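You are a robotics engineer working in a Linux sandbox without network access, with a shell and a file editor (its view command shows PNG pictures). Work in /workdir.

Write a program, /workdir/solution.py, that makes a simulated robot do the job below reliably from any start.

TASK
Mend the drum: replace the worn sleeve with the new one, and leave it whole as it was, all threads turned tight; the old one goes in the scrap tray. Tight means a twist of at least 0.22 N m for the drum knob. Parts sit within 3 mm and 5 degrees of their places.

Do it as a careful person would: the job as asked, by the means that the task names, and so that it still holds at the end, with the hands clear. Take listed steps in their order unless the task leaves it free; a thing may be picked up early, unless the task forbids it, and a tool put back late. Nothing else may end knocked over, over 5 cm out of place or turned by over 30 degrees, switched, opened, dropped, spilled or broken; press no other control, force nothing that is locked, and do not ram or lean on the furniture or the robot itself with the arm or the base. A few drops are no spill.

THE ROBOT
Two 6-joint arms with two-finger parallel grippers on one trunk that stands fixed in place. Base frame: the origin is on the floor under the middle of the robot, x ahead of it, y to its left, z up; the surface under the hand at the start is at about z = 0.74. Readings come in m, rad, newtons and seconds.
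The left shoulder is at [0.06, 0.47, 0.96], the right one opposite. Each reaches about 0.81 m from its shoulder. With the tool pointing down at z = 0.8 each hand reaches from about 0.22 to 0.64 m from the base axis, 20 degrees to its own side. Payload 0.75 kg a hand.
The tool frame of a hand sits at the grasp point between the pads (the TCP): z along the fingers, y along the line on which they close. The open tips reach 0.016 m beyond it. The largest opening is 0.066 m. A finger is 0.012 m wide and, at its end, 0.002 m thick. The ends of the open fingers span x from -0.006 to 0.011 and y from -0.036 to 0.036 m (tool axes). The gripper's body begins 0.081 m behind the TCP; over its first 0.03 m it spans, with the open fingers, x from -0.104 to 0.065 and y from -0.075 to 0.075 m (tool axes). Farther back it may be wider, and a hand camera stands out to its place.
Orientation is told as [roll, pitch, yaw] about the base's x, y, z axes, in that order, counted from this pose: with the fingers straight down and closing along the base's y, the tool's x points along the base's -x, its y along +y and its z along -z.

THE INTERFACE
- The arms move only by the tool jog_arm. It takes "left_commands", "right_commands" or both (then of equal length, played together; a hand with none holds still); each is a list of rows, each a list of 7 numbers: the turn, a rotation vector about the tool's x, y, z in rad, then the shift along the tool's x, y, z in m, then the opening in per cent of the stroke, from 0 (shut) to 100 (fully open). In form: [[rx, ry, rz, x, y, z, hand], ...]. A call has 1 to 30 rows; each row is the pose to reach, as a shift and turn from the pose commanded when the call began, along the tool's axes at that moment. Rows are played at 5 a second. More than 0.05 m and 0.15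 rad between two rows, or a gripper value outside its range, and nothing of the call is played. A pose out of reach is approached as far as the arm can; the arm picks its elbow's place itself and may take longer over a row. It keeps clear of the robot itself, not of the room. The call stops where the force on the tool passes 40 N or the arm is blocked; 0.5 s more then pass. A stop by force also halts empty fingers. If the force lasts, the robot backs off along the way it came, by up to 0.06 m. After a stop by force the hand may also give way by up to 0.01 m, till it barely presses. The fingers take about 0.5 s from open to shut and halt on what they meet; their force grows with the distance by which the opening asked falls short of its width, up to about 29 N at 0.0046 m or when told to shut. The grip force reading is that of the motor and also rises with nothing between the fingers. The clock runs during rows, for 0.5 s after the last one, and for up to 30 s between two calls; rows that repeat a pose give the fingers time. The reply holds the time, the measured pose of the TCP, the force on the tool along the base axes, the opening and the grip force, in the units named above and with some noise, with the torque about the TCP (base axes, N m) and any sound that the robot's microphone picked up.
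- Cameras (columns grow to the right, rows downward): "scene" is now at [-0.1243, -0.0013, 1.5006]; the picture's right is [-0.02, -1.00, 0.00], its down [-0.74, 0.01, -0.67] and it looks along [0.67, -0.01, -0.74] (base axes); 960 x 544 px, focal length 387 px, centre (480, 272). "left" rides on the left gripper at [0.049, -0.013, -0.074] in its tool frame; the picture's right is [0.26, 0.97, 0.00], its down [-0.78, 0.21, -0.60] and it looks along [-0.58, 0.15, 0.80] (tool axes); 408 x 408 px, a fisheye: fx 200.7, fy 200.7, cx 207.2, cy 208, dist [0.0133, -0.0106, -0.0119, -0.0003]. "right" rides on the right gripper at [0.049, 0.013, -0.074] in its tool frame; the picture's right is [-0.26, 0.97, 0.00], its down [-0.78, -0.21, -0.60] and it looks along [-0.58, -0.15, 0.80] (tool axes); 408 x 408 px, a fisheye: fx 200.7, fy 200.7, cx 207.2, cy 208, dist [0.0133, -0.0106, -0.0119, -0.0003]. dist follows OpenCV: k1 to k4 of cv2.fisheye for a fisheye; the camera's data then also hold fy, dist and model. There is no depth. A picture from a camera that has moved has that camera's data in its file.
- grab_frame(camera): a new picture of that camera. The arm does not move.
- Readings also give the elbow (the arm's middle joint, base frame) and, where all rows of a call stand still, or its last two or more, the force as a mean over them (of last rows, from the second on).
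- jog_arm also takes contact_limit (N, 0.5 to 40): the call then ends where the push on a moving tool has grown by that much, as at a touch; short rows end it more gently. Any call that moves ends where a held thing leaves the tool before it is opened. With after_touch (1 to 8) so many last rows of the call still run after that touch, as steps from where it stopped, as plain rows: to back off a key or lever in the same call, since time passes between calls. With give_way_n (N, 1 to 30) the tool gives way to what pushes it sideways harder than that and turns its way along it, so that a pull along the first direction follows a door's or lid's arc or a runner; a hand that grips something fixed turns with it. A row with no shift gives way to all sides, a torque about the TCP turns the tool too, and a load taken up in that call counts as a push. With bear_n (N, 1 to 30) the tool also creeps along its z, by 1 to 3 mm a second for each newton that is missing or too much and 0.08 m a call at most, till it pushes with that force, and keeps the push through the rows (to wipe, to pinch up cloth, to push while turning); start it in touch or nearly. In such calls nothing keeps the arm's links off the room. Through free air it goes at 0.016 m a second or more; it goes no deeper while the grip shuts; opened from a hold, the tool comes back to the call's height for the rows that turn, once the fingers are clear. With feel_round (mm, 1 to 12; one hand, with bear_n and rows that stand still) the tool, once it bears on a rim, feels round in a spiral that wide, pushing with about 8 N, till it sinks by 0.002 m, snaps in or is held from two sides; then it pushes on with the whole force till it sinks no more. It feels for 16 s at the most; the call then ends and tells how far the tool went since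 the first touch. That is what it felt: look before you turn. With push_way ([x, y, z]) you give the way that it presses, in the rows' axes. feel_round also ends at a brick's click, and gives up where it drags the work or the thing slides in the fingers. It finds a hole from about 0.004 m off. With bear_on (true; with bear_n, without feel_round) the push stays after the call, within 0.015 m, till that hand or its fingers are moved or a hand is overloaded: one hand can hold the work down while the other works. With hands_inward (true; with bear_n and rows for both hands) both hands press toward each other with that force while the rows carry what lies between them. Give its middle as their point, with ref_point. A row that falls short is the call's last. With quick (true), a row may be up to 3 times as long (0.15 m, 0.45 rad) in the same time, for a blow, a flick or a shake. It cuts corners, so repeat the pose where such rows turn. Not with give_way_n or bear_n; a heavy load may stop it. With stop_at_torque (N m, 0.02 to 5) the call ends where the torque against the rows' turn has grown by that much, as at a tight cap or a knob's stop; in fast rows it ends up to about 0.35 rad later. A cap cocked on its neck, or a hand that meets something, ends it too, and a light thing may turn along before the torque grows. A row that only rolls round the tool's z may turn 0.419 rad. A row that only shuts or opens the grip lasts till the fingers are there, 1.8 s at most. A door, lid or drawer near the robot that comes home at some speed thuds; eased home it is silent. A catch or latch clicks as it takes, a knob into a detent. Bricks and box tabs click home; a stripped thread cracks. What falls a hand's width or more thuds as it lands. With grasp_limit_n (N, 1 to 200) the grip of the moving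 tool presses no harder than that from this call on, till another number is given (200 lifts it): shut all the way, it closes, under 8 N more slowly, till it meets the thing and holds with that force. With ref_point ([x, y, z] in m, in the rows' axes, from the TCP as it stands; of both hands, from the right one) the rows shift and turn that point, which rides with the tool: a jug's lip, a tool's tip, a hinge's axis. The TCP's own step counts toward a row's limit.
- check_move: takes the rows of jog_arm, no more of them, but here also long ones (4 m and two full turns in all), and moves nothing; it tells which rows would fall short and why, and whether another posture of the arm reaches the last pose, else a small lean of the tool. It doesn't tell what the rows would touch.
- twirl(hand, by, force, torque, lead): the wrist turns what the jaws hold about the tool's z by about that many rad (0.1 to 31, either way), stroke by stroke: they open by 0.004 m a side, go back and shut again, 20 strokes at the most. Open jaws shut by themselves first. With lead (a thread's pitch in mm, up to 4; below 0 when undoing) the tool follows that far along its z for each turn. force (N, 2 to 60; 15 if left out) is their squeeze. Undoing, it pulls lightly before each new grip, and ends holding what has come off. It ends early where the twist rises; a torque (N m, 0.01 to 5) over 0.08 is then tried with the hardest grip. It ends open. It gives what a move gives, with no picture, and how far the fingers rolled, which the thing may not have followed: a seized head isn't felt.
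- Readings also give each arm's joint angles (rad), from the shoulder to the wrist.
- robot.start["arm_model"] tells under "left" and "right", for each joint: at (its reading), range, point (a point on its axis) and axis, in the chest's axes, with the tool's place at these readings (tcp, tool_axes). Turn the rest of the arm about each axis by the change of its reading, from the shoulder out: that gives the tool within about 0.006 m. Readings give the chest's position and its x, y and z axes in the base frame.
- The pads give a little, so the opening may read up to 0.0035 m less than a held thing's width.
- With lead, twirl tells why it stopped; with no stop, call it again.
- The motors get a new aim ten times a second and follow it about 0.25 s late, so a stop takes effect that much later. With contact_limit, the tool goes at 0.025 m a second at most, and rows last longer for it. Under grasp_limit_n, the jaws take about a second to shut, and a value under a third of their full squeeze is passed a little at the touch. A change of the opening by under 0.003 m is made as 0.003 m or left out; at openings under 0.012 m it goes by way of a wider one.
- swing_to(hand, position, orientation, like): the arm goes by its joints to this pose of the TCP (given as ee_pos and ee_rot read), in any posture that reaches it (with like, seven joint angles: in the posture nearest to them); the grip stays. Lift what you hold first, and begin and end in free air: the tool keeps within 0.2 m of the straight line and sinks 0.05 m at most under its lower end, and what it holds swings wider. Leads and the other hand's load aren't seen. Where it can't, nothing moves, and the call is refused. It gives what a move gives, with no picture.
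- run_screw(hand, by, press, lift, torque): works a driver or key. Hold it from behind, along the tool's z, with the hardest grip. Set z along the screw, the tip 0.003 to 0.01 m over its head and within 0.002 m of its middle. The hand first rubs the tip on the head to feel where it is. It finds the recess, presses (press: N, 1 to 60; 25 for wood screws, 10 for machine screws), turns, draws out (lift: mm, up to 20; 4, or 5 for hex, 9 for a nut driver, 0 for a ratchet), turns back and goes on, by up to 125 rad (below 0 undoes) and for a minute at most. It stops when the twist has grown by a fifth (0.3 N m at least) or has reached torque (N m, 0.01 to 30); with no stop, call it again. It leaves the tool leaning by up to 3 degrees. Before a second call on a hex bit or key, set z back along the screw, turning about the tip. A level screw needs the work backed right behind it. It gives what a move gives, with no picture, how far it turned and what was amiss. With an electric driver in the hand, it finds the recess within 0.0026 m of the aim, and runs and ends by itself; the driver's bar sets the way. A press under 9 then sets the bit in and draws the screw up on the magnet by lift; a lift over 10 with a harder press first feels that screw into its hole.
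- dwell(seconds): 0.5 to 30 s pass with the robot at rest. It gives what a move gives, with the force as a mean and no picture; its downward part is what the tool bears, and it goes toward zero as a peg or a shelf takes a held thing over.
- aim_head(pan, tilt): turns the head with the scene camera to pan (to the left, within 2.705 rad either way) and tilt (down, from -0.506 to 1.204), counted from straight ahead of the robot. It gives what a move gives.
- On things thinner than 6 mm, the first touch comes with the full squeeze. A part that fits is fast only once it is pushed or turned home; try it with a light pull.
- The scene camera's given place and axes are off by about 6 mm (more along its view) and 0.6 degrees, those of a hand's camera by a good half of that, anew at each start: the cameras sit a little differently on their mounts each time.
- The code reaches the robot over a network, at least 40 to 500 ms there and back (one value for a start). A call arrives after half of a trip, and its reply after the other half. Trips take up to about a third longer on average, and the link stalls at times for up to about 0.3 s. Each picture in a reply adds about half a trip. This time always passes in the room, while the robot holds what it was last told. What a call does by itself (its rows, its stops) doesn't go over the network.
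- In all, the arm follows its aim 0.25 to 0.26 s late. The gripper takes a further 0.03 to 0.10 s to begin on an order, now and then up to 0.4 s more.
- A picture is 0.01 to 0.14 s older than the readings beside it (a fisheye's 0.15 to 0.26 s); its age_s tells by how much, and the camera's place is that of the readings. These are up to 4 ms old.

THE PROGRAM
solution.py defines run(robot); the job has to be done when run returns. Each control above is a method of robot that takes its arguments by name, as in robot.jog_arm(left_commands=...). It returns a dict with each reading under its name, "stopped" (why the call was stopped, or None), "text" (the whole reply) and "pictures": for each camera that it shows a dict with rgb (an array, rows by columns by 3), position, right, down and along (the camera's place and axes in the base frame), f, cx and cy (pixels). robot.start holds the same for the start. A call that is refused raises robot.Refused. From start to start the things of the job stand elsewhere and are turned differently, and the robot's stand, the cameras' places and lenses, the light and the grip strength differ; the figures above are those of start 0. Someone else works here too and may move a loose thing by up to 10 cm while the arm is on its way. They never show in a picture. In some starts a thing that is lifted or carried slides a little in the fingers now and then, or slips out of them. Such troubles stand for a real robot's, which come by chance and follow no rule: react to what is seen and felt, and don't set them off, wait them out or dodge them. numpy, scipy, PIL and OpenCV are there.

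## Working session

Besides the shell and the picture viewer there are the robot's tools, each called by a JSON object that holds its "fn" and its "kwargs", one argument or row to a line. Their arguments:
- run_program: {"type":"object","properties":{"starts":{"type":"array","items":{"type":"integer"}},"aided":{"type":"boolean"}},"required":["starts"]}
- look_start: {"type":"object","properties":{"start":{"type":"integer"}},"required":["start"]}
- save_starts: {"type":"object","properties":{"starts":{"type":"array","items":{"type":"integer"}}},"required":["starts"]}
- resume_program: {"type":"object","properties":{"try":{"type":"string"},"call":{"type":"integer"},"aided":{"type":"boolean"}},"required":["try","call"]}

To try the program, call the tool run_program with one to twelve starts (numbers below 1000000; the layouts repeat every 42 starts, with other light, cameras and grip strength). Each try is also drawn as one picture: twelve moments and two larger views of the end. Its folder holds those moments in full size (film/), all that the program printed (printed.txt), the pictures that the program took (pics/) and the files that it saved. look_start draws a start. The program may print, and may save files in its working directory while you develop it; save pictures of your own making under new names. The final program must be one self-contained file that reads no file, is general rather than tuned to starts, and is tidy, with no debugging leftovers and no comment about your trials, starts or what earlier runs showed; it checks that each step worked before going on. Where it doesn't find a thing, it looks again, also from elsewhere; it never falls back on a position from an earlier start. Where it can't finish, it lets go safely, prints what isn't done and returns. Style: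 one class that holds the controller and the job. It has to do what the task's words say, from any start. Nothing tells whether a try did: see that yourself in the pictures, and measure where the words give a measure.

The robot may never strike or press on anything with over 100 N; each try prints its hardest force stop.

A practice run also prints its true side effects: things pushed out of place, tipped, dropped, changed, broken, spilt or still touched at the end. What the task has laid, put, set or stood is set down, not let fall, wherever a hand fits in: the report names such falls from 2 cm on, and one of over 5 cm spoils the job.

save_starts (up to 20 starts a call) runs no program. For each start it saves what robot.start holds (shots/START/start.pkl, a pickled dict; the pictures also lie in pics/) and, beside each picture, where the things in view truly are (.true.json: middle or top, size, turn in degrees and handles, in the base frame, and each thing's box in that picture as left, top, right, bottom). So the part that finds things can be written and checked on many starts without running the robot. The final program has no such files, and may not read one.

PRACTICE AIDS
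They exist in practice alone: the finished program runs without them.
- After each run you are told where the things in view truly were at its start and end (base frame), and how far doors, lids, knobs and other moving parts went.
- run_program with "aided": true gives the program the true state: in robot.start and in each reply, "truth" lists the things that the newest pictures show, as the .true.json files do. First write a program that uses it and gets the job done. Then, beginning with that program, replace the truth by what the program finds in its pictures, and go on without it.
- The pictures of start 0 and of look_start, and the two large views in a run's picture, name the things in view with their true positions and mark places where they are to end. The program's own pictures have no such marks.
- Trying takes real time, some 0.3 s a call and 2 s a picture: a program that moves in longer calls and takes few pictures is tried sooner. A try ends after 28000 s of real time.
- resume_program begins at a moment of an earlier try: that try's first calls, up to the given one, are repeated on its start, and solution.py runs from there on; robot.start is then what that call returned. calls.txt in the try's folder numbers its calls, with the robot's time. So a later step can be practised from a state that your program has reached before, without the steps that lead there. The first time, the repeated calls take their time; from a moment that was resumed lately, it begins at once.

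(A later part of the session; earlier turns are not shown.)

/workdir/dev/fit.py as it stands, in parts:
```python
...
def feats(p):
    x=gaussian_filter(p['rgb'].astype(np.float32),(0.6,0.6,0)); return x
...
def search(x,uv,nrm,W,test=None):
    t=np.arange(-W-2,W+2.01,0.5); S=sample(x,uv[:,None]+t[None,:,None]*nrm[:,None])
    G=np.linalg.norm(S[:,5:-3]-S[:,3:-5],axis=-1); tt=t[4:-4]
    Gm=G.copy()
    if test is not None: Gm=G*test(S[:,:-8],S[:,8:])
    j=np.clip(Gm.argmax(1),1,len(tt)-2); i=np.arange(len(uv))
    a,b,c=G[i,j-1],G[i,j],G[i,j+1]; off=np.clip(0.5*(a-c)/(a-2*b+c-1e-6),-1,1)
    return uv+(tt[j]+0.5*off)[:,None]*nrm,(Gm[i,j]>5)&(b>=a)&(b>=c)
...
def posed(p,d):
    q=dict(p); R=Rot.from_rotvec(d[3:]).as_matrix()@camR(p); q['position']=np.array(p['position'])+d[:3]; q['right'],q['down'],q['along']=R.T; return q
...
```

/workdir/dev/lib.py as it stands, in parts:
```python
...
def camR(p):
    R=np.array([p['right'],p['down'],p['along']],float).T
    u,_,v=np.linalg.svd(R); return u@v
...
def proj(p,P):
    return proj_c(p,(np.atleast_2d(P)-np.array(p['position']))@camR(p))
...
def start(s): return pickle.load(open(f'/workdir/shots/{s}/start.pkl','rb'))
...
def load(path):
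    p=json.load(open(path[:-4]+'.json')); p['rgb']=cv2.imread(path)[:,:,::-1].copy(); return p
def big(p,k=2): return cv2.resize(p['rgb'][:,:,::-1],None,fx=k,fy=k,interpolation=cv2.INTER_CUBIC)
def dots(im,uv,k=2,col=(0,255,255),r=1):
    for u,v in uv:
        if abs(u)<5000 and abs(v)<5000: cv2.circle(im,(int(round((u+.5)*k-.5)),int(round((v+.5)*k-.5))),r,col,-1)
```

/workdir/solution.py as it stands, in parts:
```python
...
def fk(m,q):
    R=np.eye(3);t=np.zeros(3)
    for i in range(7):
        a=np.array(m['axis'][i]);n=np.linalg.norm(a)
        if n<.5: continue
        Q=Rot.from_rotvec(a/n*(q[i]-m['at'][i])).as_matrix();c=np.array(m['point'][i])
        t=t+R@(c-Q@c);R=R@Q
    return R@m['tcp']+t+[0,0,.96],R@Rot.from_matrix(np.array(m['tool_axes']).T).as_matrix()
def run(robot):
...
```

View /workdir/v/z.png

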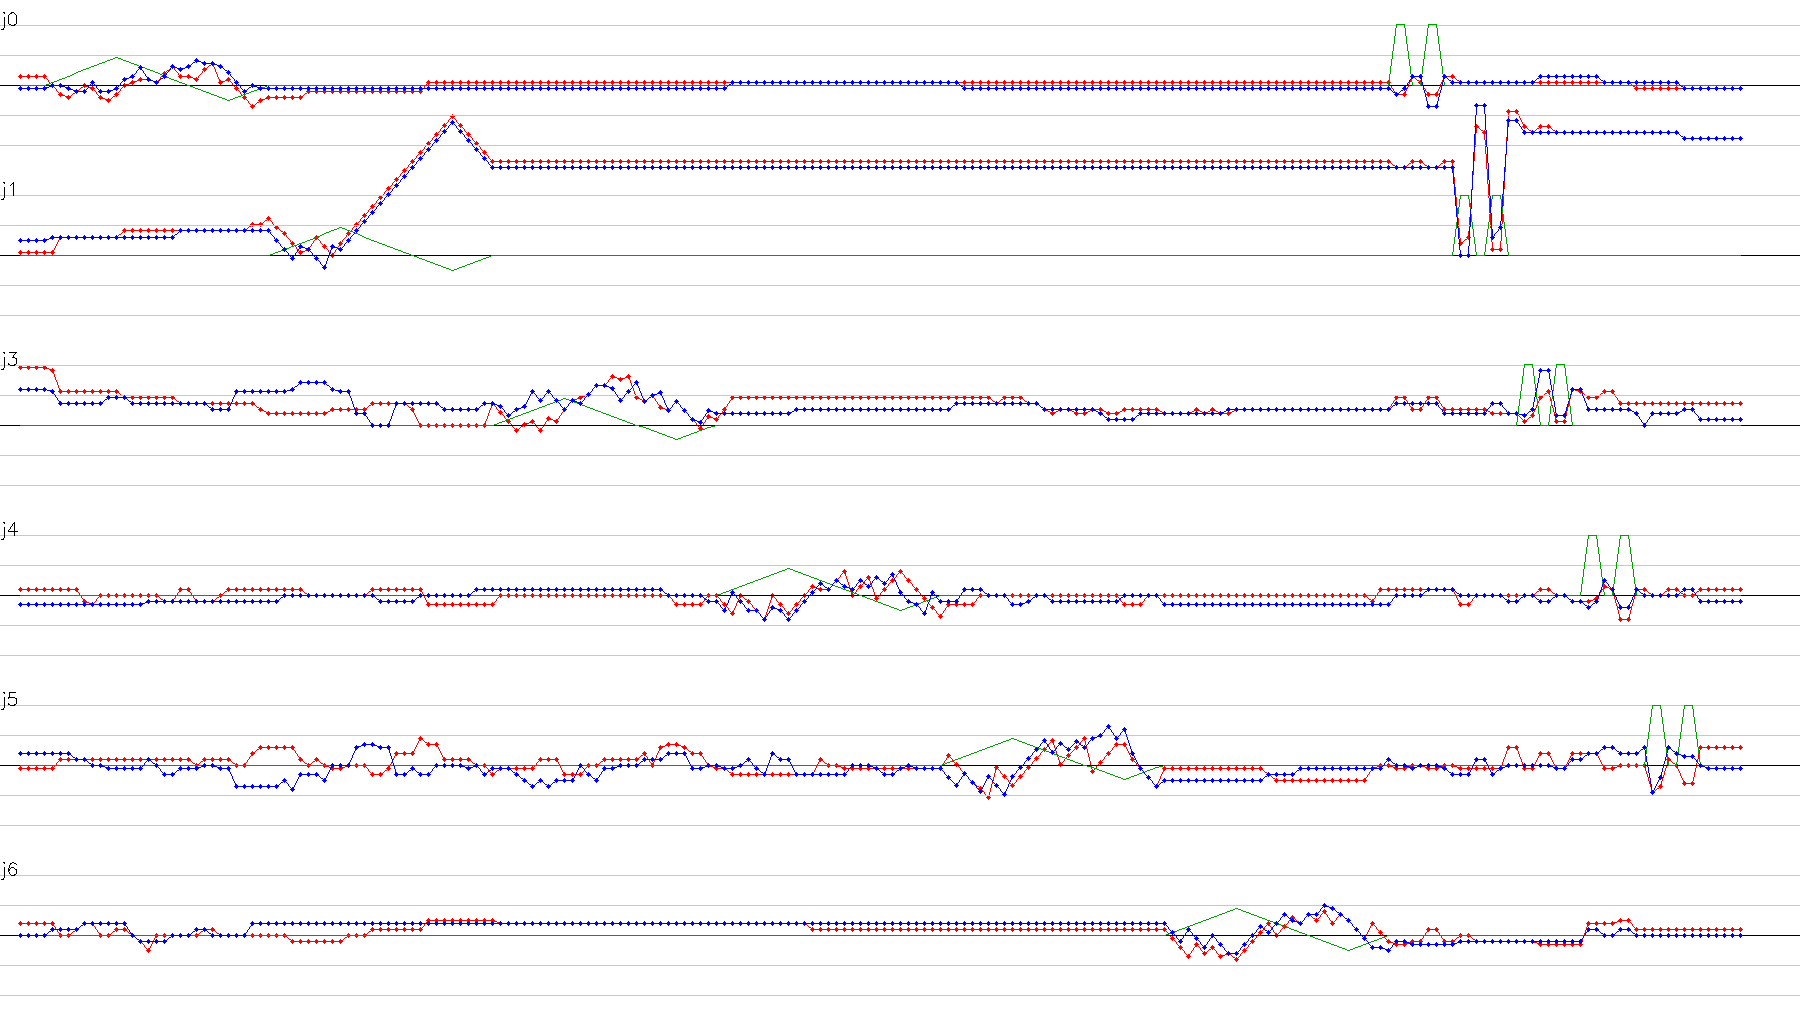

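```bash
cd /workdir; cat > /tmp/c.py <<'E'
import pickle,numpy as np,sys
sys.path.insert(0,'/workdir'); from solution import fk,Rot
np.set_printoptions(suppress=True,linewidth=200,precision=3)
def jac(m,q):
    p,R=fk(m,q);J=[]
    for j in (0,1,3,4,5,6):
        d=q.copy();d[j]+=1e-5;p1,R1=fk(m,d);J.append(np.r_[p1-p,Rot.from_matrix(R1@R.T).as_rotvec()]/1e-5)
    return np.array(J).T
for run in('004_start0','004_start7'):
    m,log=pickle.load(open(f'/workdir/runs/{run}/log.pkl','rb'))
    C=np.array([l[1] for l in log]);Q=np.array([l[2]['left_joint angles'] for l in log])
    tau=np.array([jac(m,q).T@np.r_[l[2]['left_wrist_force'],l[2]['left_torque']] for q,l in zip(Q,log)])
    E=(Q-C)[:,[0,1,3,4,5,6]]
    for j in range(6):
        a=np.polyfit(E[:,j],tau[:,j],1); print(j,a,np.std(np.polyval(a,E[:,j])-tau[:,j]),np.std(tau[:,j]),tau[:,j].min(),tau[:,j].max())
    d=np.array([fk(m,q)[0]-l[2]['left_ee_pos'] for q,l in zip(Q,log)])*1e3; print(d.mean(0),d.std(0))
    if run.endswith('0'):
      for i in list(range(0,12))+list(range(172,190))+[-4,-3,-2,-1]: print(log[i][0],E[i]*1e3,tau[i])
E
python3 /tmp/c.py
```

```text
0 [63.604 -0.011] 0.2867746899758556 0.3086157599828048 -0.766243856906769 0.9394712333260762
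1 [9.194 0.473] 1.5800820574002035 1.5839947660555687 -2.795723850398324 4.005880967550767
2 [518.214  -3.6  ] 3.1342870218143917 3.6624382753056888 -6.781600094022708 6.916812689101489
3 [16.821  0.017] 0.13959033015738517 0.14473649401361827 -0.35679074608253214 0.4763217171068043
4 [274.178  -0.556] 2.2193622476767745 2.4155626157905217 -4.847209165268243 4.711096213012125
5 [1.767 0.   ] 0.030305334594246107 0.030697389431796222 -0.09114720421948307 0.07263336764383516
[-0.15  -0.056 -0.198] [0.226 0.209 0.306]
hold [ 3.  1. 19.  2. -1.  4.] [0.497 1.938 6.36  0.264 4.61  0.028]
hold [ 3.  1. 19.  2. -1.  4.] [0.073 1.897 6.341 0.088 4.621 0.049]
hold [ 3.  1. 19.  2. -1.  4.] [ 0.187  1.849  5.943  0.109  4.296 -0.011]
hold [ 3.  1. 19.  2. -1.  4.] [0.239 2.459 6.459 0.154 4.418 0.008]
j0 [ 0.  1. 18.  2. -1.  4.] [-0.106  2.073  6.602 -0.015  4.549 -0.032]
j0 [-3.  6. 11.  2.  2.  0.] [-0.314  2.255  6.714 -0.103  4.247  0.048]
j0 [-4.  6. 11.  2.  2.  0.] [-0.766  1.824  5.408 -0.272  3.458  0.038]
j0 [-2.  6. 11.  2.  2.  2.] [-0.235  2.133  5.884 -0.117  3.715 -0.062]
j0 [-0.  6. 11. -2.  2.  4.] [-0.19   1.366  5.009  0.032  3.608  0.027]
j0 [-1.  6. 11. -3.  2.  4.] [-0.253 -0.297  2.171  0.034  2.183 -0.014]
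j0 [-4.  6. 11.  0.  2.  0.] [0.204 1.302 5.028 0.005 3.716 0.   ]
j0 [-5.  6. 11.  0.  2.  0.] [-0.325  1.559  5.065 -0.215  3.638  0.031]
b0 [-3. 29.  9.  2. -1. -3.] [-0.293  2.325  2.596 -0.067  0.748 -0.023]
hold [-3. 29.  9.  2. -1. -3.] [-0.479  2.426  2.546 -0.124  0.644 -0.024]
b0 [ 3. 31.  5.  2.  0. -2.] [0.109 1.814 1.946 0.114 0.481 0.027]
hold [ 1. 31.  5.  2.  0. -2.] [0.406 2.306 2.418 0.2   0.613 0.038]
b0 [-3. 29.  9.  2. -1.  2.] [-0.465  0.769 -0.468 -0.056 -0.768 -0.025]
hold [-3. 29.  9.  2. -1.  2.] [-0.338  0.716 -0.576 -0.029 -0.811  0.007]
b0 [ 3. 31.  5.  2.  0. -2.] [ 0.142 -0.056 -1.943  0.137 -1.527  0.018]
hold [ 3. 31.  5.  2.  0. -2.] [ 0.351  0.06  -2.089  0.226 -1.72   0.039]
b1 [ 1.  4.  5. -3. -1.  0.] [ 0.128 -0.483  1.649  0.194  1.596 -0.009]
hold [ 1.  6.  5. -3. -1.  0.] [-0.033  0.231  2.384  0.087  1.845 -0.007]
b1 [ 1. 43.  5.  0. -1. -2.] [ 0.037 -0.896 -5.69   0.059 -4.156 -0.042]
hold [ 1. 41.  5.  0. -1. -2.] [ 0.037 -0.4   -5.326  0.064 -4.11   0.03 ]
b1 [ 1.  2.  4.  0. -1. -2.] [-0.333 -2.155 -1.477 -0.08   0.11   0.048]
hold [ 1.  2.  4.  0. -1. -2.] [ 0.001 -2.569 -1.652 -0.034  0.198 -0.008]
b1 [ 1. 48.  4.  0.  6. -2.] [ 0.365  1.732 -1.102  0.211 -1.732  0.069]
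hold [ 1. 48.  4.  0.  6. -2.] [ 0.441  2.125 -1.249  0.212 -2.057  0.05 ]
b3 [ 1. 43.  1.  0. -1. -2.] [ 0.208 -1.148 -6.782  0.11  -4.847  0.031]
hold [ 1. 41.  3.  0. -1. -2.] [ 0.216 -0.816 -6.624  0.109 -4.829  0.021]
hold [-1. 39.  7.  2.  6.  2.] [-0.093  0.748 -2.418 -0.026 -2.199  0.073]
hold [-1. 39.  7.  2.  6.  2.] [-0.098  0.616 -2.712  0.004 -2.357 -0.   ]
hold [-1. 39.  7.  2.  6.  2.] [ 0.234  1.127 -2.294  0.11  -2.308  0.011]
hold [-1. 39.  7.  2.  6.  2.] [ 0.339  0.796 -2.255  0.14  -2.075 -0.019]
0 [38.643 -0.031] 0.295986827971576 0.3049592625828318 -0.8903054019626964 0.8587817759039291
1 [25.026 -0.126] 1.34956944395657 1.3825144326830414 -2.360713361848656 3.583149728035579
2 [380.299  -2.768] 2.857875545890183 3.093704537734872 -5.7844239642755 6.026825141468797
3 [23.998  0.012] 0.1429666171532666 0.15363309261338584 -0.38203958220256184 0.3533357569246478
4 [210.851  -0.495] 1.939839408534213 2.109124334307179 -4.680775016026662 4.230218242497539
5 [ 1.989 -0.007] 0.031112005394215308 0.03161190090661357 -0.07737838352012304 0.08844887565378112
[0.208 0.134 0.189] [0.309 0.267 0.268]
```

```bash
cd /workdir; cat > /tmp/c.py <<'E'
import sys; sys.path.insert(0,'/workdir/dev')
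from lib import *
np.set_printoptions(suppress=True,linewidth=200,precision=4)
R0=np.diag([-1.,1,-1])
def mount(d,h):
    R=Rot.from_euler('xyz',d[h+'_ee_rot']).as_matrix()@R0;p=d['pictures'][h]
    q=dict(p);q['position']=R.T@(p['position']-d[h+'_ee_pos']);q['right'],q['down'],q['along']=(R.T@camR(p)).T;return q
ims=[]
for s in range(8):
    d=start(s);q=mount(d,'left');print(q['position'],q['along'],q['right'])
    if s<6:
        im=big(q,4);w=d['left_width']/2
        P=[[x,y*w,z] for y in(-1,1) for x,z in[(0.006,.016),(0,.016),(-.006,.016),(0,0),(-.006,0),(.006,0),(-.006,-.02),(-.006,-.04)]]
        dots(im,proj(q,P),4,r=2);ims.append(im[130*4:270*4,70*4:320*4])
cv2.imwrite('v/z.png',np.vstack([np.hstack(ims[i:i+2]) for i in(0,4)]))
E
python3 /tmp/c.py
```

```text
[ 0.0483 -0.0126 -0.0737] [-0.5772  0.153   0.8021] [ 0.256   0.9667 -0.0002]
[ 0.0481 -0.0128 -0.074 ] [-0.5761  0.1525  0.8031] [0.2562 0.9666 0.0002]
[ 0.0482 -0.0131 -0.0736] [-0.5756  0.1531  0.8033] [0.2575 0.9663 0.0003]
[ 0.0483 -0.0129 -0.0741] [-0.5759  0.1532  0.803 ] [ 0.2569  0.9664 -0.0002]
[ 0.0483 -0.0128 -0.0741] [-0.5781  0.1512  0.8018] [0.255  0.9669 0.0016]
[ 0.0478 -0.0132 -0.0737] [-0.576   0.1528  0.803 ] [ 0.2552  0.9669 -0.0009]
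[ 0.0483 -0.0128 -0.0739] [-0.5766  0.1527  0.8026] [ 0.2535  0.9673 -0.0019]
[ 0.048  -0.0128 -0.0738] [-0.5768  0.1528  0.8024] [ 0.2557  0.9668 -0.0003]
```

View /workdir/v/z.png

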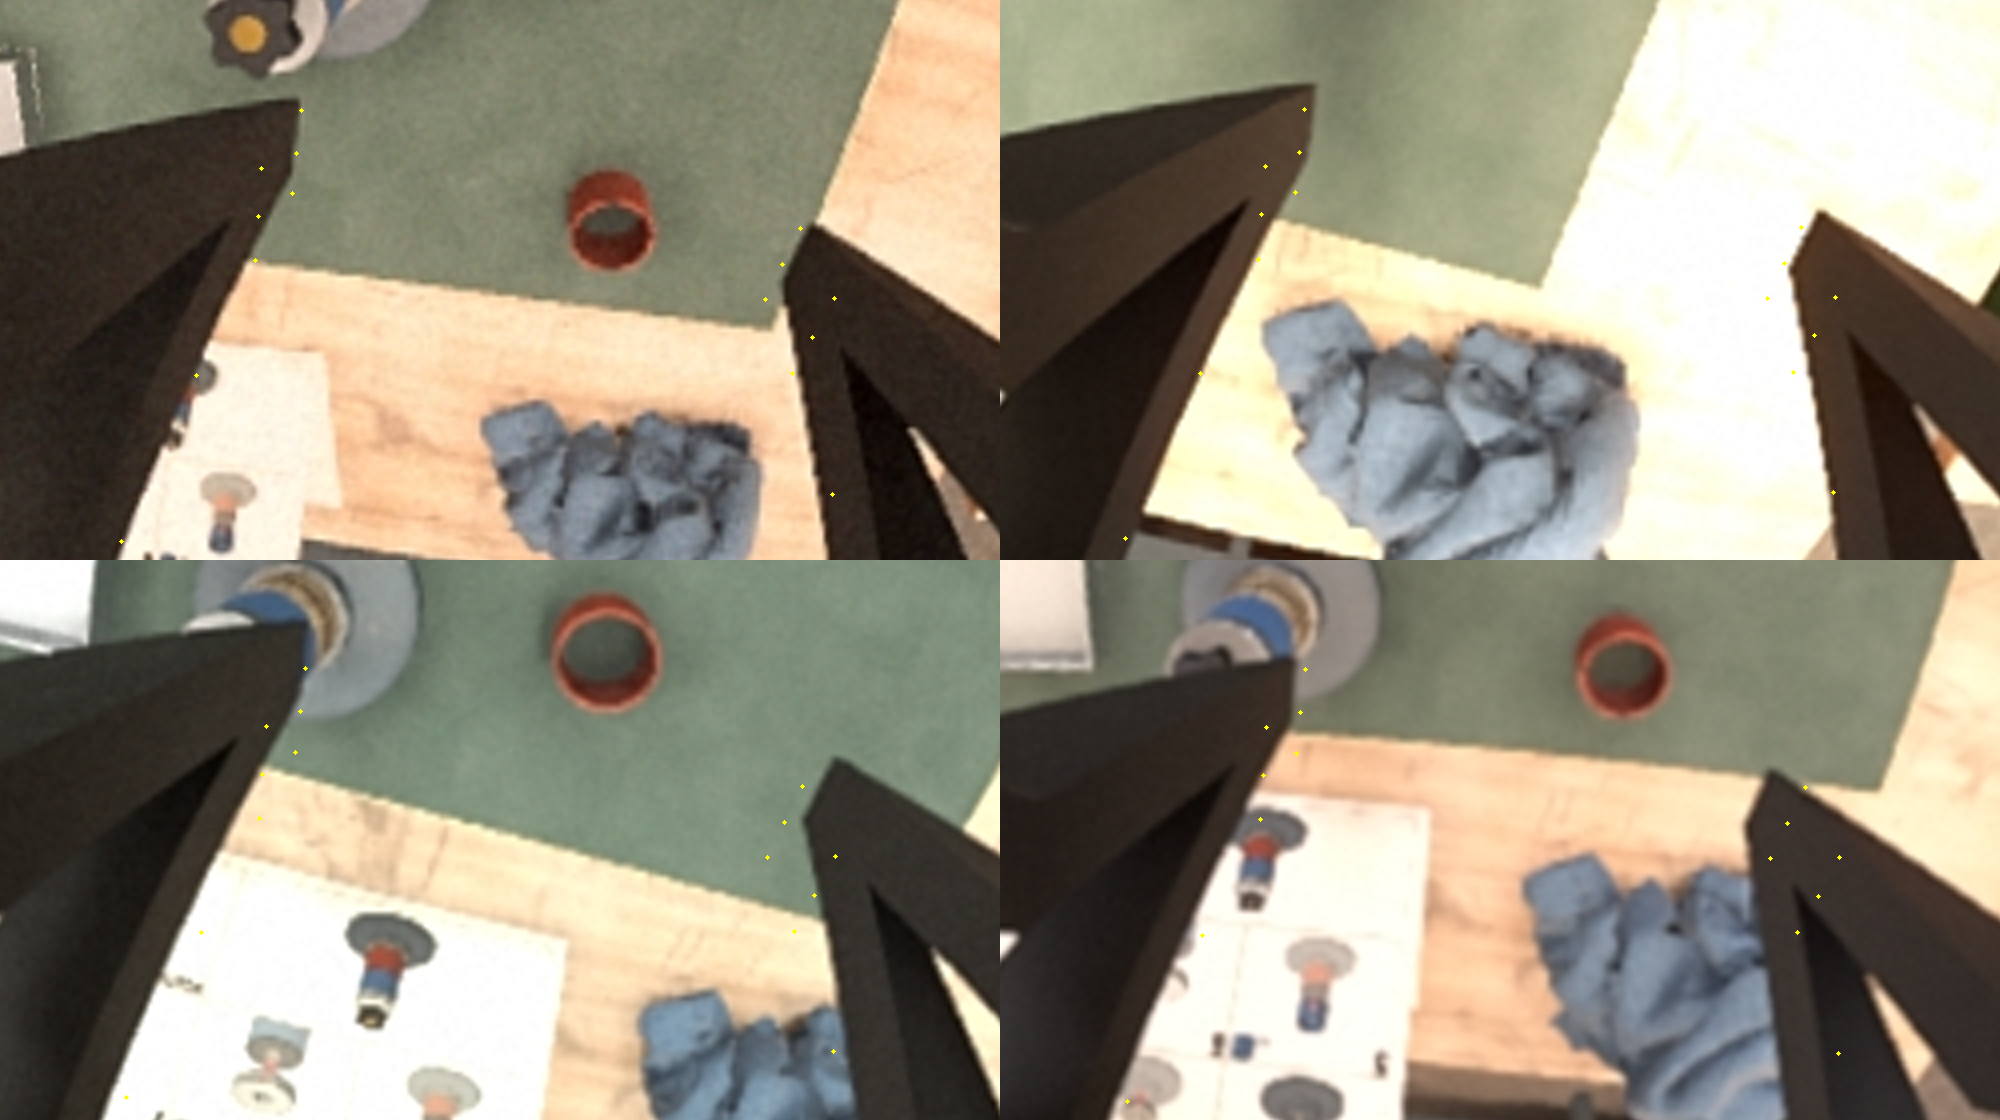

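```bash
cd /workdir; cat > dev/fing.py <<'E'
import sys; sys.path.insert(0,'/workdir/dev')
from fit import *
np.set_printoptions(suppress=True,linewidth=200,precision=4)
R0=np.diag([-1.,1,-1])
def mount(d,p,h):
    R=Rot.from_euler('xyz',d[h+'_ee_rot']).as_matrix()@R0
    q=dict(p);q['position']=R.T@(p['position']-d[h+'_ee_pos']);q['right'],q['down'],q['along']=(R.T@camR(p)).T;q['w']=d[h+'_width']/2;return q
data=[]
for s in range(40):
    d=start(s)
    for h in('left','right'): data.append((h,[mount(d,d['pictures'][h],h)]))
for h in('left','right'):
    Q=[q[0] for k,q in data if k==h]; m={k:np.mean([q[k] for q in Q],0) for k in('position','right','down','along')}; print(h,m,np.std([q['position'] for q in Q],0))
    for q in Q:q.update(m)
L=pickle.load(open('/workdir/runs/003_start0/log.pkl','rb'))
print(np.mean([mount(l['prev'],l['pictures']['left'],'left')['position'] for l in L],0))
for l in L[:5]:
    q=mount(l['prev'],l['pictures']['left'],'left'); q.update({k:data[0][1][0][k] for k in('position','right','down','along')}); data[0][1].append(q)
# g: per finger: xnear,xfar,xfar at z=-.03, outer edge (x,y) at tip, (x,y) at z=-.01 ; inner y off
g=np.array([.006,-.004,-.007,.006,.001,.012,.018, .006,-.004,-.007,.006,.001,.012,.018,0,0])
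def segs(g,w):
    S=[]
    for k,sg in enumerate((-1,1)):
        a=g[7*k:7*k+7]; y=w+g[14]
        S+=[([a[0],sg*y,.016],[a[1],sg*y,.016],np.linspace(.25,.75,5),sg),([a[1],sg*y,.016],[a[2],sg*(y+g[15]),-.03],np.linspace(.08,1,16),sg),([a[5],sg*(y+a[6]),-.01],[a[3],sg*(y+a[4]),.016],np.linspace(0,.85,14),sg)]
    P=np.vstack([np.array(a)+t[:,None]*(np.array(b)-a) for a,b,t,s in S]); Tn=np.vstack([np.tile((np.array(b)-a)*s,(len(t),1)) for a,b,t,s in S])
    return P,Tn*.01
def match(q,d,g,W):
    P,Tn=segs(g,q['w']); c=posed(q,d); uv=proj(c,P); t=proj(c,P+Tn)-uv; n=np.c_[-t[:,1],t[:,0]]; n/=np.linalg.norm(n,axis=1)[:,None]
    if 'x' not in q: q['x']=feats(q)
    e,ok=search(q['x'],uv,n,W,lambda a,b:(a.sum(-1)<200)&(b.sum(-1)>a.sum(-1)*1.5+20)); return e,n,ok
def res(q,d,g,M):
    e,n,ok=M; return ((proj(posed(q,d),segs(g,q['w'])[0])-e)*n).sum(1)[ok]
sig=np.r_[[.003]*3,[.006]*3]
D=np.zeros((80,6))
for W in(18,12,7,4,3,3,3):
    A=np.zeros((16,16));B=np.zeros(16);rs=[]
    for i,(h,Q) in enumerate(data):
        Ms=[match(q,D[i],g,W) for q in Q]
        f=lambda d,g:np.concatenate([res(q,d,g,M) for q,M in zip(Q,Ms)])
        for it in range(3):
            r=f(D[i],g); w=1/np.sqrt(1+(r/(W/5))**2)/.5; Jd=np.array([(f(D[i]+e,g)-r)/1e-6 for e in np.eye(6)*1e-6]).T*w[:,None]
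            H=Jd.T@Jd+np.diag(sig**-2); b=Jd.T@(r*w)+D[i]/sig**2
            if it<2: D[i]-=np.linalg.solve(H,b)
        Jg=np.array([(f(D[i],g+e)-r)/1e-6 for e in np.eye(16)*1e-6]).T*w[:,None]
        K=Jg.T@Jd@np.linalg.inv(H); A+=Jg.T@Jg-K@Jd.T@Jg; B+=Jg.T@(r*w)-K@b; rs+=list(r)
    g=g-np.linalg.solve(A+np.eye(16)/.005**2,B); print(W,(g*1e3).round(2),np.median(np.abs(rs)),len(rs))
print(D.mean(0)*1e3,D.std(0)*1e3); print(D[0]*1e3); print(np.sqrt(np.diag(np.linalg.inv(A)))*1e3); print(np.sqrt(np.diag(np.linalg.inv(H)))*1e3)
ims=[]
for i,k in((0,0),(0,3),(9,0),(8,0)):
    q=data[i][1][k];im=big(q,3);dots(im,proj(posed(q,D[i]),segs(g,q['w'])[0]),3);ims.append(im[130*3:300*3,50*3:360*3])
cv2.imwrite('/workdir/v/z.png',np.vstack([np.hstack(ims[i:i+2]) for i in(0,2)]))
E
time python3 dev/fing.py
```

```text
left {'position': array([ 0.0481, -0.0129, -0.0739]), 'right': array([ 0.2561,  0.9666, -0.    ]), 'down': array([-0.7757,  0.2055, -0.5967]), 'along': array([-0.5768,  0.1529,  0.8025])} [0.0002 0.0002 0.0002]
right {'position': array([ 0.0485,  0.0131, -0.0735]), 'right': array([-0.256 ,  0.9667,  0.0002]), 'down': array([-0.7758, -0.2053, -0.5966]), 'along': array([-0.5767, -0.1529,  0.8025])} [0.0002 0.0001 0.0002]
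[ 0.0482 -0.013  -0.0739]
18 [-17.16  -1.31 -14.76   9.23   1.22  13.69  12.96  -4.57  -1.11 -14.57   8.61   3.87  14.73   9.8    0.05   3.4 ] 0.49628428461452656 5231
12 [-13.33  -0.29 -17.34   8.8    0.42  13.28  13.47   2.46   0.81 -15.99   8.21   2.91  13.7   12.49  -0.51   4.77] 0.24270069732466704 4441
7 [-13.27  -0.7  -17.51   8.61   2.02  13.64  13.56   3.41  -1.13 -17.7    7.84   4.28  13.53  13.99   0.02   4.61] 0.21051501358270724 4761
4 [-13.28  -0.96 -17.77   8.65   2.07  13.8   13.29   5.84  -1.12 -17.63   8.11   3.8   13.74  13.67   0.05   4.59] 0.11124894468747457 4720
3 [-13.29  -1.   -17.86   8.65   2.08  13.84  13.24   6.57  -1.1  -17.62   8.15   3.69  13.71  13.82   0.05   4.6 ] 0.1091789782770515 4698
3 [-13.31  -0.97 -17.85   8.67   2.11  13.87  13.22   6.52  -1.09 -17.58   8.2    3.6   13.71  13.88   0.04   4.6 ] 0.09511963425687736 4710
3 [-13.31  -0.96 -17.82   8.68   2.08  13.87  13.22   6.52  -1.1  -17.57   8.22   3.52  13.7   13.89   0.04   4.59] 0.09535422790278889 4707
[0.0061 0.0622 0.1917 0.0127 0.0102 0.0782] [2.5872 1.9194 3.2958 2.5566 2.1305 4.0769]
[ 0.7236 -0.026   1.3562 -1.1909  3.4832 -0.4936]
[21337.4696     0.4038     0.3994     0.3648     0.3316     0.3602     0.3278   148.7602     0.3667     0.3922     0.3937     0.5545     0.3898     0.5336     0.0547     0.0913]
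[0.2611 0.4508 0.3467 4.1129 3.9004 2.3522]
real	0m5.136s
user	0m4.912s
sys	0m0.377s
```

View /workdir/v/z.png

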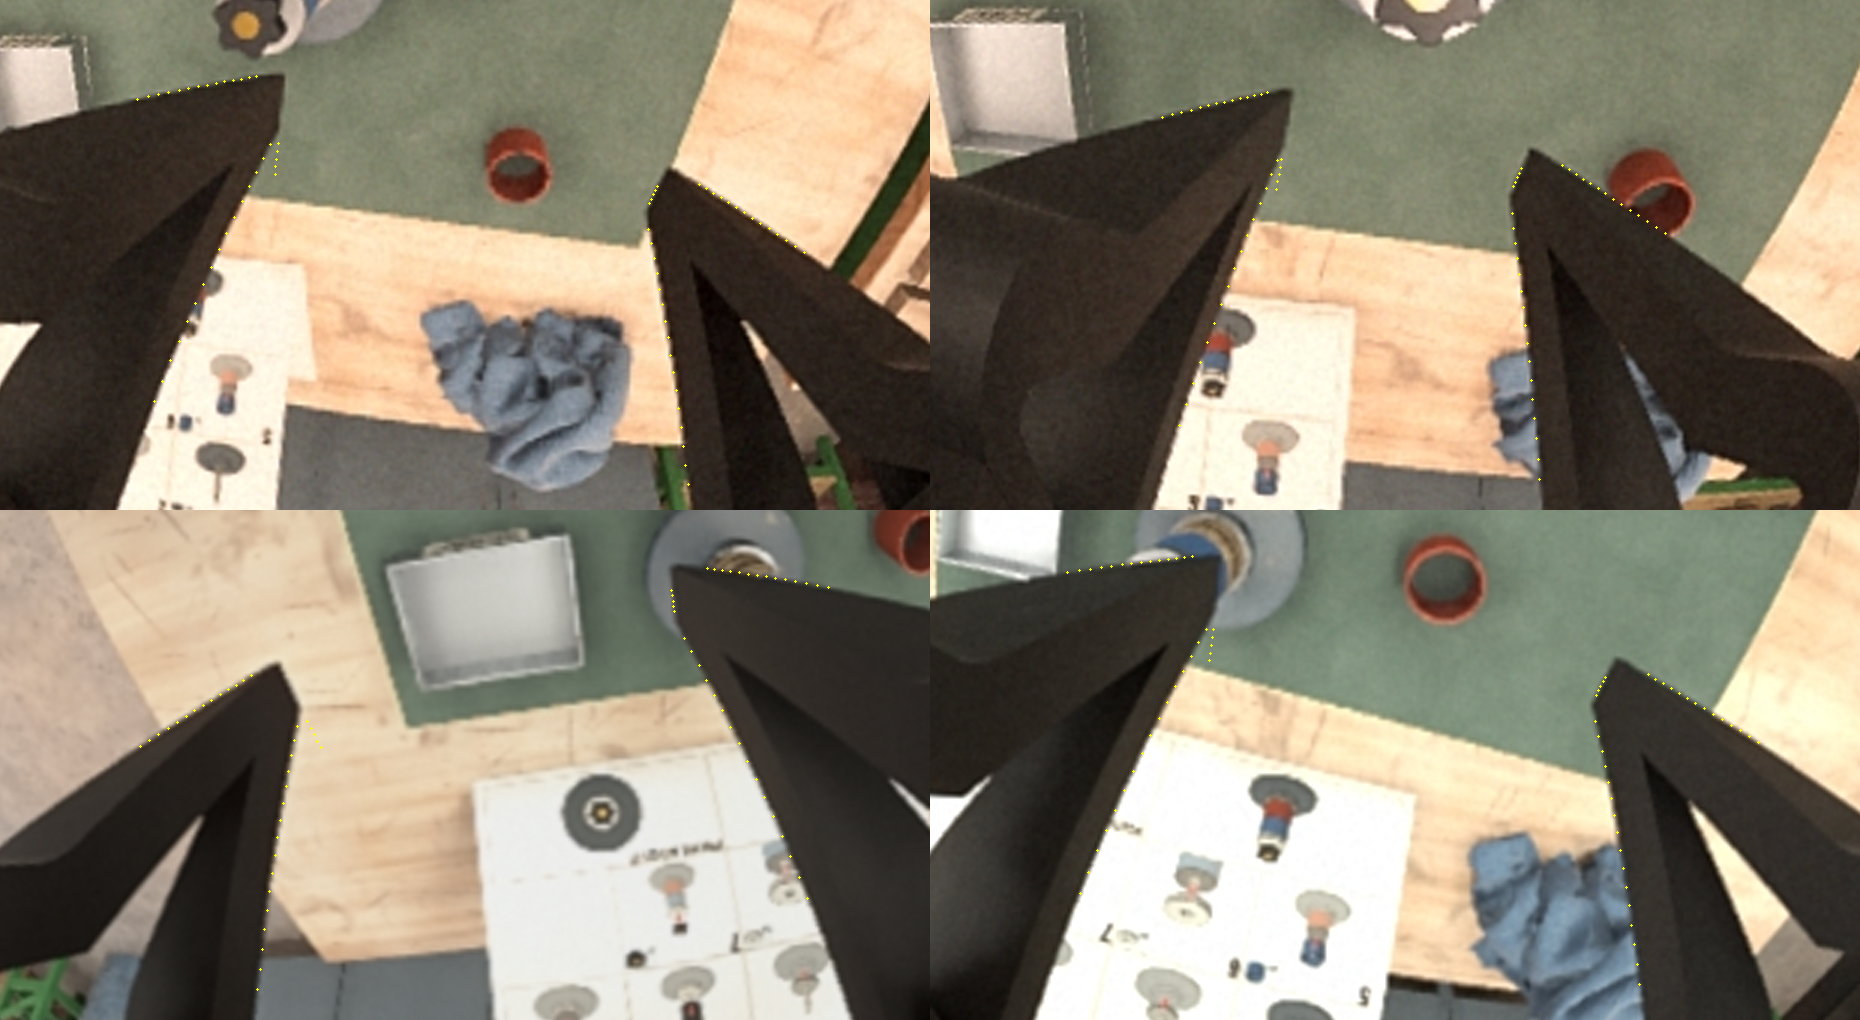

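```bash
cd /workdir; cat > dev/base.py <<'E'
from types import SimpleNamespace as Bag

import cv2
import numpy as np
from scipy.spatial.transform import Rotation

UP = np.array([0.0, 0.0, 1.0])
DOWN = np.diag([-1.0, 1.0, -1.0])
JOINTS = [0, 1, 3, 4, 5, 6]
MAT_Z = 0.75
MAT_HALF = np.array([0.1627, 0.338])
MAT_RGB = np.array([0.40, 0.48, 0.40])
STROKE = 0.066


def turn(vector):
    return Rotation.from_rotvec(vector).as_matrix()


def turn_of(matrix):
    return Rotation.from_matrix(matrix).as_rotvec()


def unit(v):
    return v / (np.linalg.norm(v, axis=-1, keepdims=True) + 1e-12)


class Base:
    def __init__(self, robot):
        self.robot = robot
        self.arms = {name: self.make_arm(name) for name in ("left", "right")}
        self.take(robot.start)
        for arm in self.arms.values():
            arm.aim = arm.q - self.slack(arm, arm.q)[0]
            pic = robot.start["pictures"].get(arm.name) or robot.grab_frame(camera=arm.name)["pictures"][arm.name]
            p, R = arm.read
            arm.mount = (R.T @ (pic["position"] - p), R.T @ self.axes_of(pic))

    # kinematics
    def make_arm(self, name):
        model = self.robot.start["arm_model"][name]
        chest = np.array(self.robot.start["chest position"])
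        spread = np.r_[[0.012] * 3, 0.005, 0.005, 0.02, [0.02] * 3, [0.05] * 3, 0.03, 0.03]
        return Bag(name=name, at=np.array(model["at"])[JOINTS], limits=np.array(model["range"])[JOINTS],
                   points=np.array(model["point"])[JOINTS] + chest, axes=unit(np.array(model["axis"])[JOINTS]),
                   tcp=np.array(model["tcp"]) + chest, tool=turn(turn_of(np.array(model["tool_axes"]).T)),
                   bias=np.zeros(len(spread)), doubt=np.diag(spread ** 2), play=np.zeros(6), opening=100.0)

    @staticmethod
    def forward(arm, q):
        R, t, axes, points = np.eye(3), np.zeros(3), [], []
        for Q, axis, point in zip(turn(arm.axes * (q - arm.at)[:, None]), arm.axes, arm.points):
            axes.append(R @ axis)
            points.append(R @ point + t)
            R, t = R @ Q, t + R @ (point - Q @ point)
        p = R @ arm.tcp + t
        return p, R @ arm.tool, np.c_[np.cross(axes, p - np.array(points)), axes].T, points

    def inverse(self, arm, p, R, q):
        for _ in range(40):
            p0, R0, J, _ = self.forward(arm, q)
            miss = np.r_[p - p0, turn_of(R @ R0.T)]
            if np.abs(miss).max() < 2e-5:
                break
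            step = np.linalg.solve(J.T @ J + 1e-5 * np.eye(6), J.T @ miss)
            q = np.clip(q + step * min(1.0, 0.3 / np.abs(step).max()), *arm.limits.T)
        return q

    def levers(self, arm, q):
        p, _, _, points = self.forward(arm, q)
        hand = (p + points[4]) / 2
        return np.linalg.norm((hand - points[1])[:2]), np.linalg.norm((hand - points[2])[:2])

    def error_basis(self, arm, q):
        p, _, J, _ = self.forward(arm, q)
        stand = np.eye(6)
        stand[:3, 3:] = np.cross(np.eye(3), p - [0.4, 0.1, MAT_Z]).T
        return np.c_[stand, J, J[:, 1:3] * self.levers(arm, q)]

    def slack(self, arm, q):
        lever = self.levers(arm, q)[0]
        return np.array([0, 0.05 * lever, 0.007, 0, 0, 0]), np.array([0.003, 0.042 * lever, 0.004, 0.003, 0.004, 0.003])

    def pose(self, arm):
        error = self.error_basis(arm, arm.q) @ arm.bias + arm.play
        return arm.read[0] + error[:3], turn(error[3:]) @ arm.read[1]

    def joints_for(self, arm, p, R, q):
        for _ in range(2):
            error = self.error_basis(arm, q) @ arm.bias + arm.play
            q = self.inverse(arm, p - error[:3], turn(-error[3:]) @ R, q)
        return q

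    def take(self, reply):
        self.reply = reply
        for name, arm in self.arms.items():
            arm.read = (np.array(reply[name + "_ee_pos"]),
                        Rotation.from_euler("xyz", reply[name + "_ee_rot"]).as_matrix() @ DOWN)
            q = np.array(reply[name + "_joint angles"])[JOINTS]
            arm.q = np.clip(self.inverse(arm, *arm.read, q), q - 0.003, q + 0.003)
            arm.width = reply[name + "_width"]
        return reply

    # motion
    def send(self, arm, aims, **options):
        p0, R0 = self.forward(arm, arm.aim)[:2]
        rows = []
        for aim in aims:
            p, R = self.forward(arm, aim)[:2]
            rows.append([*turn_of(R0.T @ R).tolist(), *(R0.T @ (p - p0)).tolist(), float(arm.opening)])
        reply = self.take(self.robot.jog_arm(**{arm.name + "_commands": rows}, **options))
        arm.aim = arm.q - self.slack(arm, arm.q)[0] if reply["stopped"] else aims[-1]
        return not reply["stopped"]

    def follow(self, arm, poses, free=True, rest=0, **options):
        q = arm.q
        lead = arm.aim + self.slack(arm, q)[0] - q
        aims, run = [], np.zeros(6)
        for p, R in poses:
            last, q = q, self.joints_for(arm, p, R, q)
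            sag, band = self.slack(arm, q)
            step = q - last
            run = np.where(run * step >= 0, run + step, step)
            wanted = np.where(np.abs(run) > 0.001, np.sign(run) * band, np.clip(lead, -band, band))
            lead = lead + np.clip(wanted - lead, -0.03, 0.03)
            if np.abs(wanted - lead).max() > 1e-6:
                aims.append(last + lead - sag)
                lead = lead + np.clip(wanted - lead, -0.03, 0.03)
            aims.append(q + lead - sag)
        aims += aims[-1:] * rest
        for first in range(0, len(aims), 20):
            if not self.send(arm, aims[first:first + 20], **options):
                return False
        self.miss = arm.q - q
        if free:
            arm.aim = np.where(np.abs(run) > 0.001, arm.q + lead - sag, arm.aim)
        return True

    @staticmethod
    def line(start, end, step, twist=0.1):
        shift, spin = end[0] - start[0], turn_of(end[1] @ start[1].T)
        count = int(max(np.linalg.norm(shift) / step, np.linalg.norm(spin) / twist)) + 1
        return [(start[0] + shift * k, turn(spin * k) @ start[1]) for k in np.arange(1, count + 1) / count]

    def move(self, arm, p, R, step=0.025, **options):
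        return self.follow(arm, self.line(self.pose(arm), (np.asarray(p, float), R), step), **options)

    def settle(self, arm, p, R, within=0.001, tries=5):
        for _ in range(tries):
            miss = self.pose(arm)[0] - p
            if np.linalg.norm(miss[:2]) < within and abs(miss[2]) < 2 * within:
                return True
            self.move(arm, p, R)
        return False

    def grip(self, arm, width, **options):
        arm.opening = float(np.clip(100 * width / STROKE, 0, 100))
        self.send(arm, [arm.aim], **options)

    # vision
    @staticmethod
    def axes_of(pic):
        return turn(turn_of(np.array([pic["right"], pic["down"], pic["along"]]).T))

    @staticmethod
    def project(view, points):
        x, y, z = np.moveaxis((points - view.p) @ view.R, -1, 0)
        if view.dist is None:
            scale = view.f / np.maximum(z, 1e-3)
        else:
            r = np.hypot(x, y) + 1e-12
            angle = np.arctan2(r, z)
            scale = view.f * angle * np.polyval(view.dist, np.minimum(angle, 1.25) ** 2) / r
        return np.stack([x * scale, y * scale], -1) + view.centre

    @staticmethod
    def sample(image, uv):
        flat = uv.reshape(len(uv), -1, 2).astype(np.float32)
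        return cv2.remap(image, flat, None, cv2.INTER_LINEAR).reshape(*uv.shape[:-1], -1)

    def make_view(self, pic, p, R):
        rgb = cv2.GaussianBlur(pic["rgb"].astype(np.float32) / 255, (0, 0), 0.6)
        dist = np.r_[pic["dist"][::-1], 1] if "dist" in pic else None
        return Bag(rgb=rgb, p=p, R=R, f=pic["f"], centre=np.array([pic["cx"], pic["cy"]]), dist=dist)

    def find_edges(self, view, uv, normals, reach, test):
        t = np.arange(-reach - 2.5, reach + 2.51, 0.5)
        strip = self.sample(view.rgb, uv[:, None] + t[:, None] * normals[:, None])
        jump = np.linalg.norm(strip[:, 6:-4] - strip[:, 4:-6], axis=-1)
        peak = np.zeros_like(jump, bool)
        peak[:, 1:-1] = (jump[:, 1:-1] >= jump[:, :-2]) & (jump[:, 1:-1] >= jump[:, 2:])
        score = jump * peak * test(strip[:, :-10], strip[:, 10:])
        i, j = np.arange(len(uv)), np.clip(score.argmax(1), 1, jump.shape[1] - 2)
        a, b, c = jump[i, j - 1], jump[i, j], jump[i, j + 1]
        offset = t[j + 5] + 0.25 * (a - c) / (a - 2 * b + c - 1e-6)
        found = score[i, j] > 0.015
        return uv + np.where(found, offset, 0)[:, None] * normals, found

    def fit(self, view, outline, spread, reaches, noise=0.5):
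        """outline(x) -> [(uv, uv ahead, test)]"""
        prior = np.linalg.inv(spread) if np.ndim(spread) == 2 else np.diag(np.asarray(spread) ** -2.0)
        x = np.zeros(len(prior))
        for reach in reaches:
            edges, normals, found = [], [], []
            for uv, ahead, test in outline(x):
                normal = unit(ahead - uv) @ [[0, 1], [-1, 0]]
                edge, ok = self.find_edges(view, uv, normal, reach, test)
                edges.append(edge), normals.append(normal), found.append(ok)
            edges, normals, found = np.vstack(edges), np.vstack(normals), np.concatenate(found)

            def misses(x):
                return ((np.vstack([curve[0] for curve in outline(x)]) - edges) * normals).sum(1)[found]

            r = misses(x)
            J = np.array([misses(x + e) - r for e in np.eye(len(x)) * 1e-5]).T / 1e-5
            step = np.zeros(len(x))
            for scale in np.maximum(reach * np.array([0.6, 0.4, 0.25, 0.15, 0.15]), 0.4):
                weight = 1 / (1 + ((r + J @ step) / scale) ** 2) / noise ** 2
                info = J.T @ (J * weight[:, None])
                step = -np.linalg.solve(info + prior, J.T @ (weight * r) + prior @ x)
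            x = x + step
        good = np.zeros(len(found), bool)
        good[found] = np.abs(r + J @ step) < 1.0
        return Bag(x=x, doubt=np.linalg.inv(info + prior), good=good, edges=edges)

    def calibrate_mount(self, arm):
        pic = self.robot.grab_frame(camera=arm.name)["pictures"][arm.name]
        view = self.make_view(pic, *arm.mount)
        rim = np.array([[13.8, 13.4, -10], [8.5, 2.3, 16], [8.4, 0, 16], [-1, 0, 16], [-17.7, 4.6, -30]]) / 1000
        points, ahead = [], []
        for side in (-1, 1):
            corners = (rim + [0, arm.width / 2, 0]) * [1, side, 1]
            for k, spots in ((0, np.linspace(0, 0.85, 14)), (2, np.linspace(0.25, 0.75, 5)), (3, np.linspace(0.08, 1, 16))):
                way = corners[k + 1] - corners[k]
                points.append(corners[k] + spots[:, None] * way)
                ahead.append(points[-1] + 0.01 * side * way)
        points, ahead = np.vstack(points), np.vstack(ahead)

        def outline(x):
            view.p, view.R = arm.mount[0] + x[:3], turn(x[3:]) @ arm.mount[1]
            return [(self.project(view, points), self.project(view, ahead),
                     lambda a, b: (a.sum(-1) < 0.8) & (b.sum(-1) > 1.5 * a.sum(-1) + 0.08))]

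        result = self.fit(view, outline, [0.003] * 3 + [0.006] * 3, (18, 12, 7, 4, 3))
        arm.mount = arm.mount[0] + result.x[:3], turn(result.x[3:]) @ arm.mount[1]
        print('mount', (result.x * 1e3).round(1), result.good.mean())
        return result.good.mean() > 0.6

    def mat_rim(self, mat):
        corners = np.array([[1, 1], [-1, 1], [-1, -1], [1, -1], [1, 1]]) * MAT_HALF
        spots = [np.linspace(corners[k], corners[k + 1], count)[1:-1] for k, count in enumerate((30, 60, 30, 60))]
        ahead = [s + 0.001 * (s[-1] - s[0]) for s in spots]
        return [np.vstack(s) @ turn(UP * mat[2])[:, :2].T + [mat[0], mat[1], MAT_Z] for s in (spots, ahead)]

    @staticmethod
    def greenness(rgb):
        return np.log(rgb + 0.02) @ np.float32([-1, 2, -1])

    def look(self, arm):
        pic = self.robot.grab_frame(camera=arm.name)["pictures"][arm.name]
        view = self.make_view(pic, None, None)
        basis = self.error_basis(arm, arm.q)
        expected = basis @ arm.bias
        spread = basis @ arm.doubt @ basis.T + np.diag(np.r_[[0.0007] * 3, [0.003] * 3] ** 2)
        rim = self.mat_rim(self.mat)

        def outline(x):
            error = expected + x
            R = turn(error[3:]) @ arm.read[1]
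            view.p, view.R = arm.read[0] + error[:3] + R @ arm.mount[0], R @ arm.mount[1]
            return [(self.project(view, rim[0]), self.project(view, rim[1]),
                     lambda a, b: (self.greenness(a) > 0.11) & (b[..., 0] > a[..., 0] + 0.15))]

        result = self.fit(view, outline, spread, (30, 18, 10, 5, 3) if spread[5, 5] > 0.02 ** 2 else (8, 4, 3), 1.0)
        gain = arm.doubt @ basis.T @ np.linalg.inv(spread)
        arm.bias = arm.bias + gain @ result.x
        arm.doubt = arm.doubt - gain @ (spread - result.doubt) @ gain.T
        arm.play = expected + result.x - basis @ arm.bias
        outline(result.x)
        view.fit = result
        view.pic = pic
        return view

    @staticmethod
    def upright(yaw):
        return turn(UP * yaw) @ DOWN

    def bearing(self, arm, p):
        way = np.asarray(p)[:2] - arm.points[1][:2]
        return np.arctan2(way[1], way[0])
E
cat > dev/exp0.py <<'E'
import pickle
np.set_printoptions(suppress=True,linewidth=200)
class X(Base):
    def __init__(s,robot):
        super().__init__(robot); s.log=[]; s.T={}; s.truth(robot.start)
        m=s.T['sanding drum parts board']; s.mat=np.array([*m['centre'][:2],np.radians(m['yaw']+90)])
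    def truth(s,r):
        for t in r.get('truth',[]):
            if 'centre' in t: s.T[t['name']]=t
    def where(s,*names):
        s.truth(s.robot.grab_frame(camera='scene'))
        print('   TRUTH',[(n,s.T[n]['centre'],s.T[n]['yaw'],s.T[n]['tilt']) for n in names])
    def see(s,arm,tag=''):
        v=s.look(arm); s.log.append(dict(tag=tag,pic=v.pic,p=v.p,R=v.R,pose=s.pose(arm),mount=arm.mount,T=dict(s.T),width=arm.width))
        print('  look',len(s.log)-1,tag,(v.fit.x*1e3).round(1),v.fit.good.sum()); pickle.dump(s.log,open('log.pkl','wb')); return v
    def say(s,arm,tag):
        p,R=s.pose(arm); r=s.reply; n=arm.name
        extra=[l for l in r['text'].split('\n') if not l.startswith(('left','right','chest','head','time'))]
        print(tag,'t',r['time'],(p*1e3).round(1),'tilt',np.degrees(R[:2,2]).round(1),'yaw',round(np.degrees(np.arctan2(-R[1,0],-R[0,0])),1),'w',arm.width,r[n+'_grasp_force'],'F',r[n+'_wrist_force'],r[n+'_torque'],'miss',(getattr(s,'miss',np.zeros(1))*1e3).round(0),extra or '')
E
cat > /tmp/e.py <<'E'
def run(robot):
    s=X(robot); L=s.arms['left']; Rr=s.arms['right']
    s.calibrate_mount(L); s.see(L)
    s.move(Rr,[0.35,-0.4,1.08],s.upright(0)); s.say(Rr,'park')
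    k=np.array(s.T['drum knob']['centre']); ky=np.radians(s.T['drum knob']['yaw'])
    b=s.bearing(L,k); yaw=b+(ky-b+np.pi/6)%(np.pi/3)-np.pi/6; R=s.upright(yaw)
    at=lambda z,c=k:np.array([c[0],c[1],z])
    s.move(L,at(.98),R); s.say(L,'above'); s.see(L)
    s.settle(L,at(.925),R); s.say(L,'above'); s.see(L)
    s.settle(L,at(.893),R); s.say(L,'at'); s.see(L)
    s.grip(L,0); s.say(L,'grip'); s.see(L); s.where('drum knob','drum setting post')
    for i in range(6):
        s.take(robot.twirl(hand='left',by=-6.28,force=25,torque=0.6,lead=-1.5)); s.say(L,'twirl'); s.where('drum knob','drum setting post'); s.see(L)
        if 'off' in s.reply['text']: break
E
cat dev/base.py dev/exp0.py /tmp/e.py > solution.py
```

```text
(no output)
```

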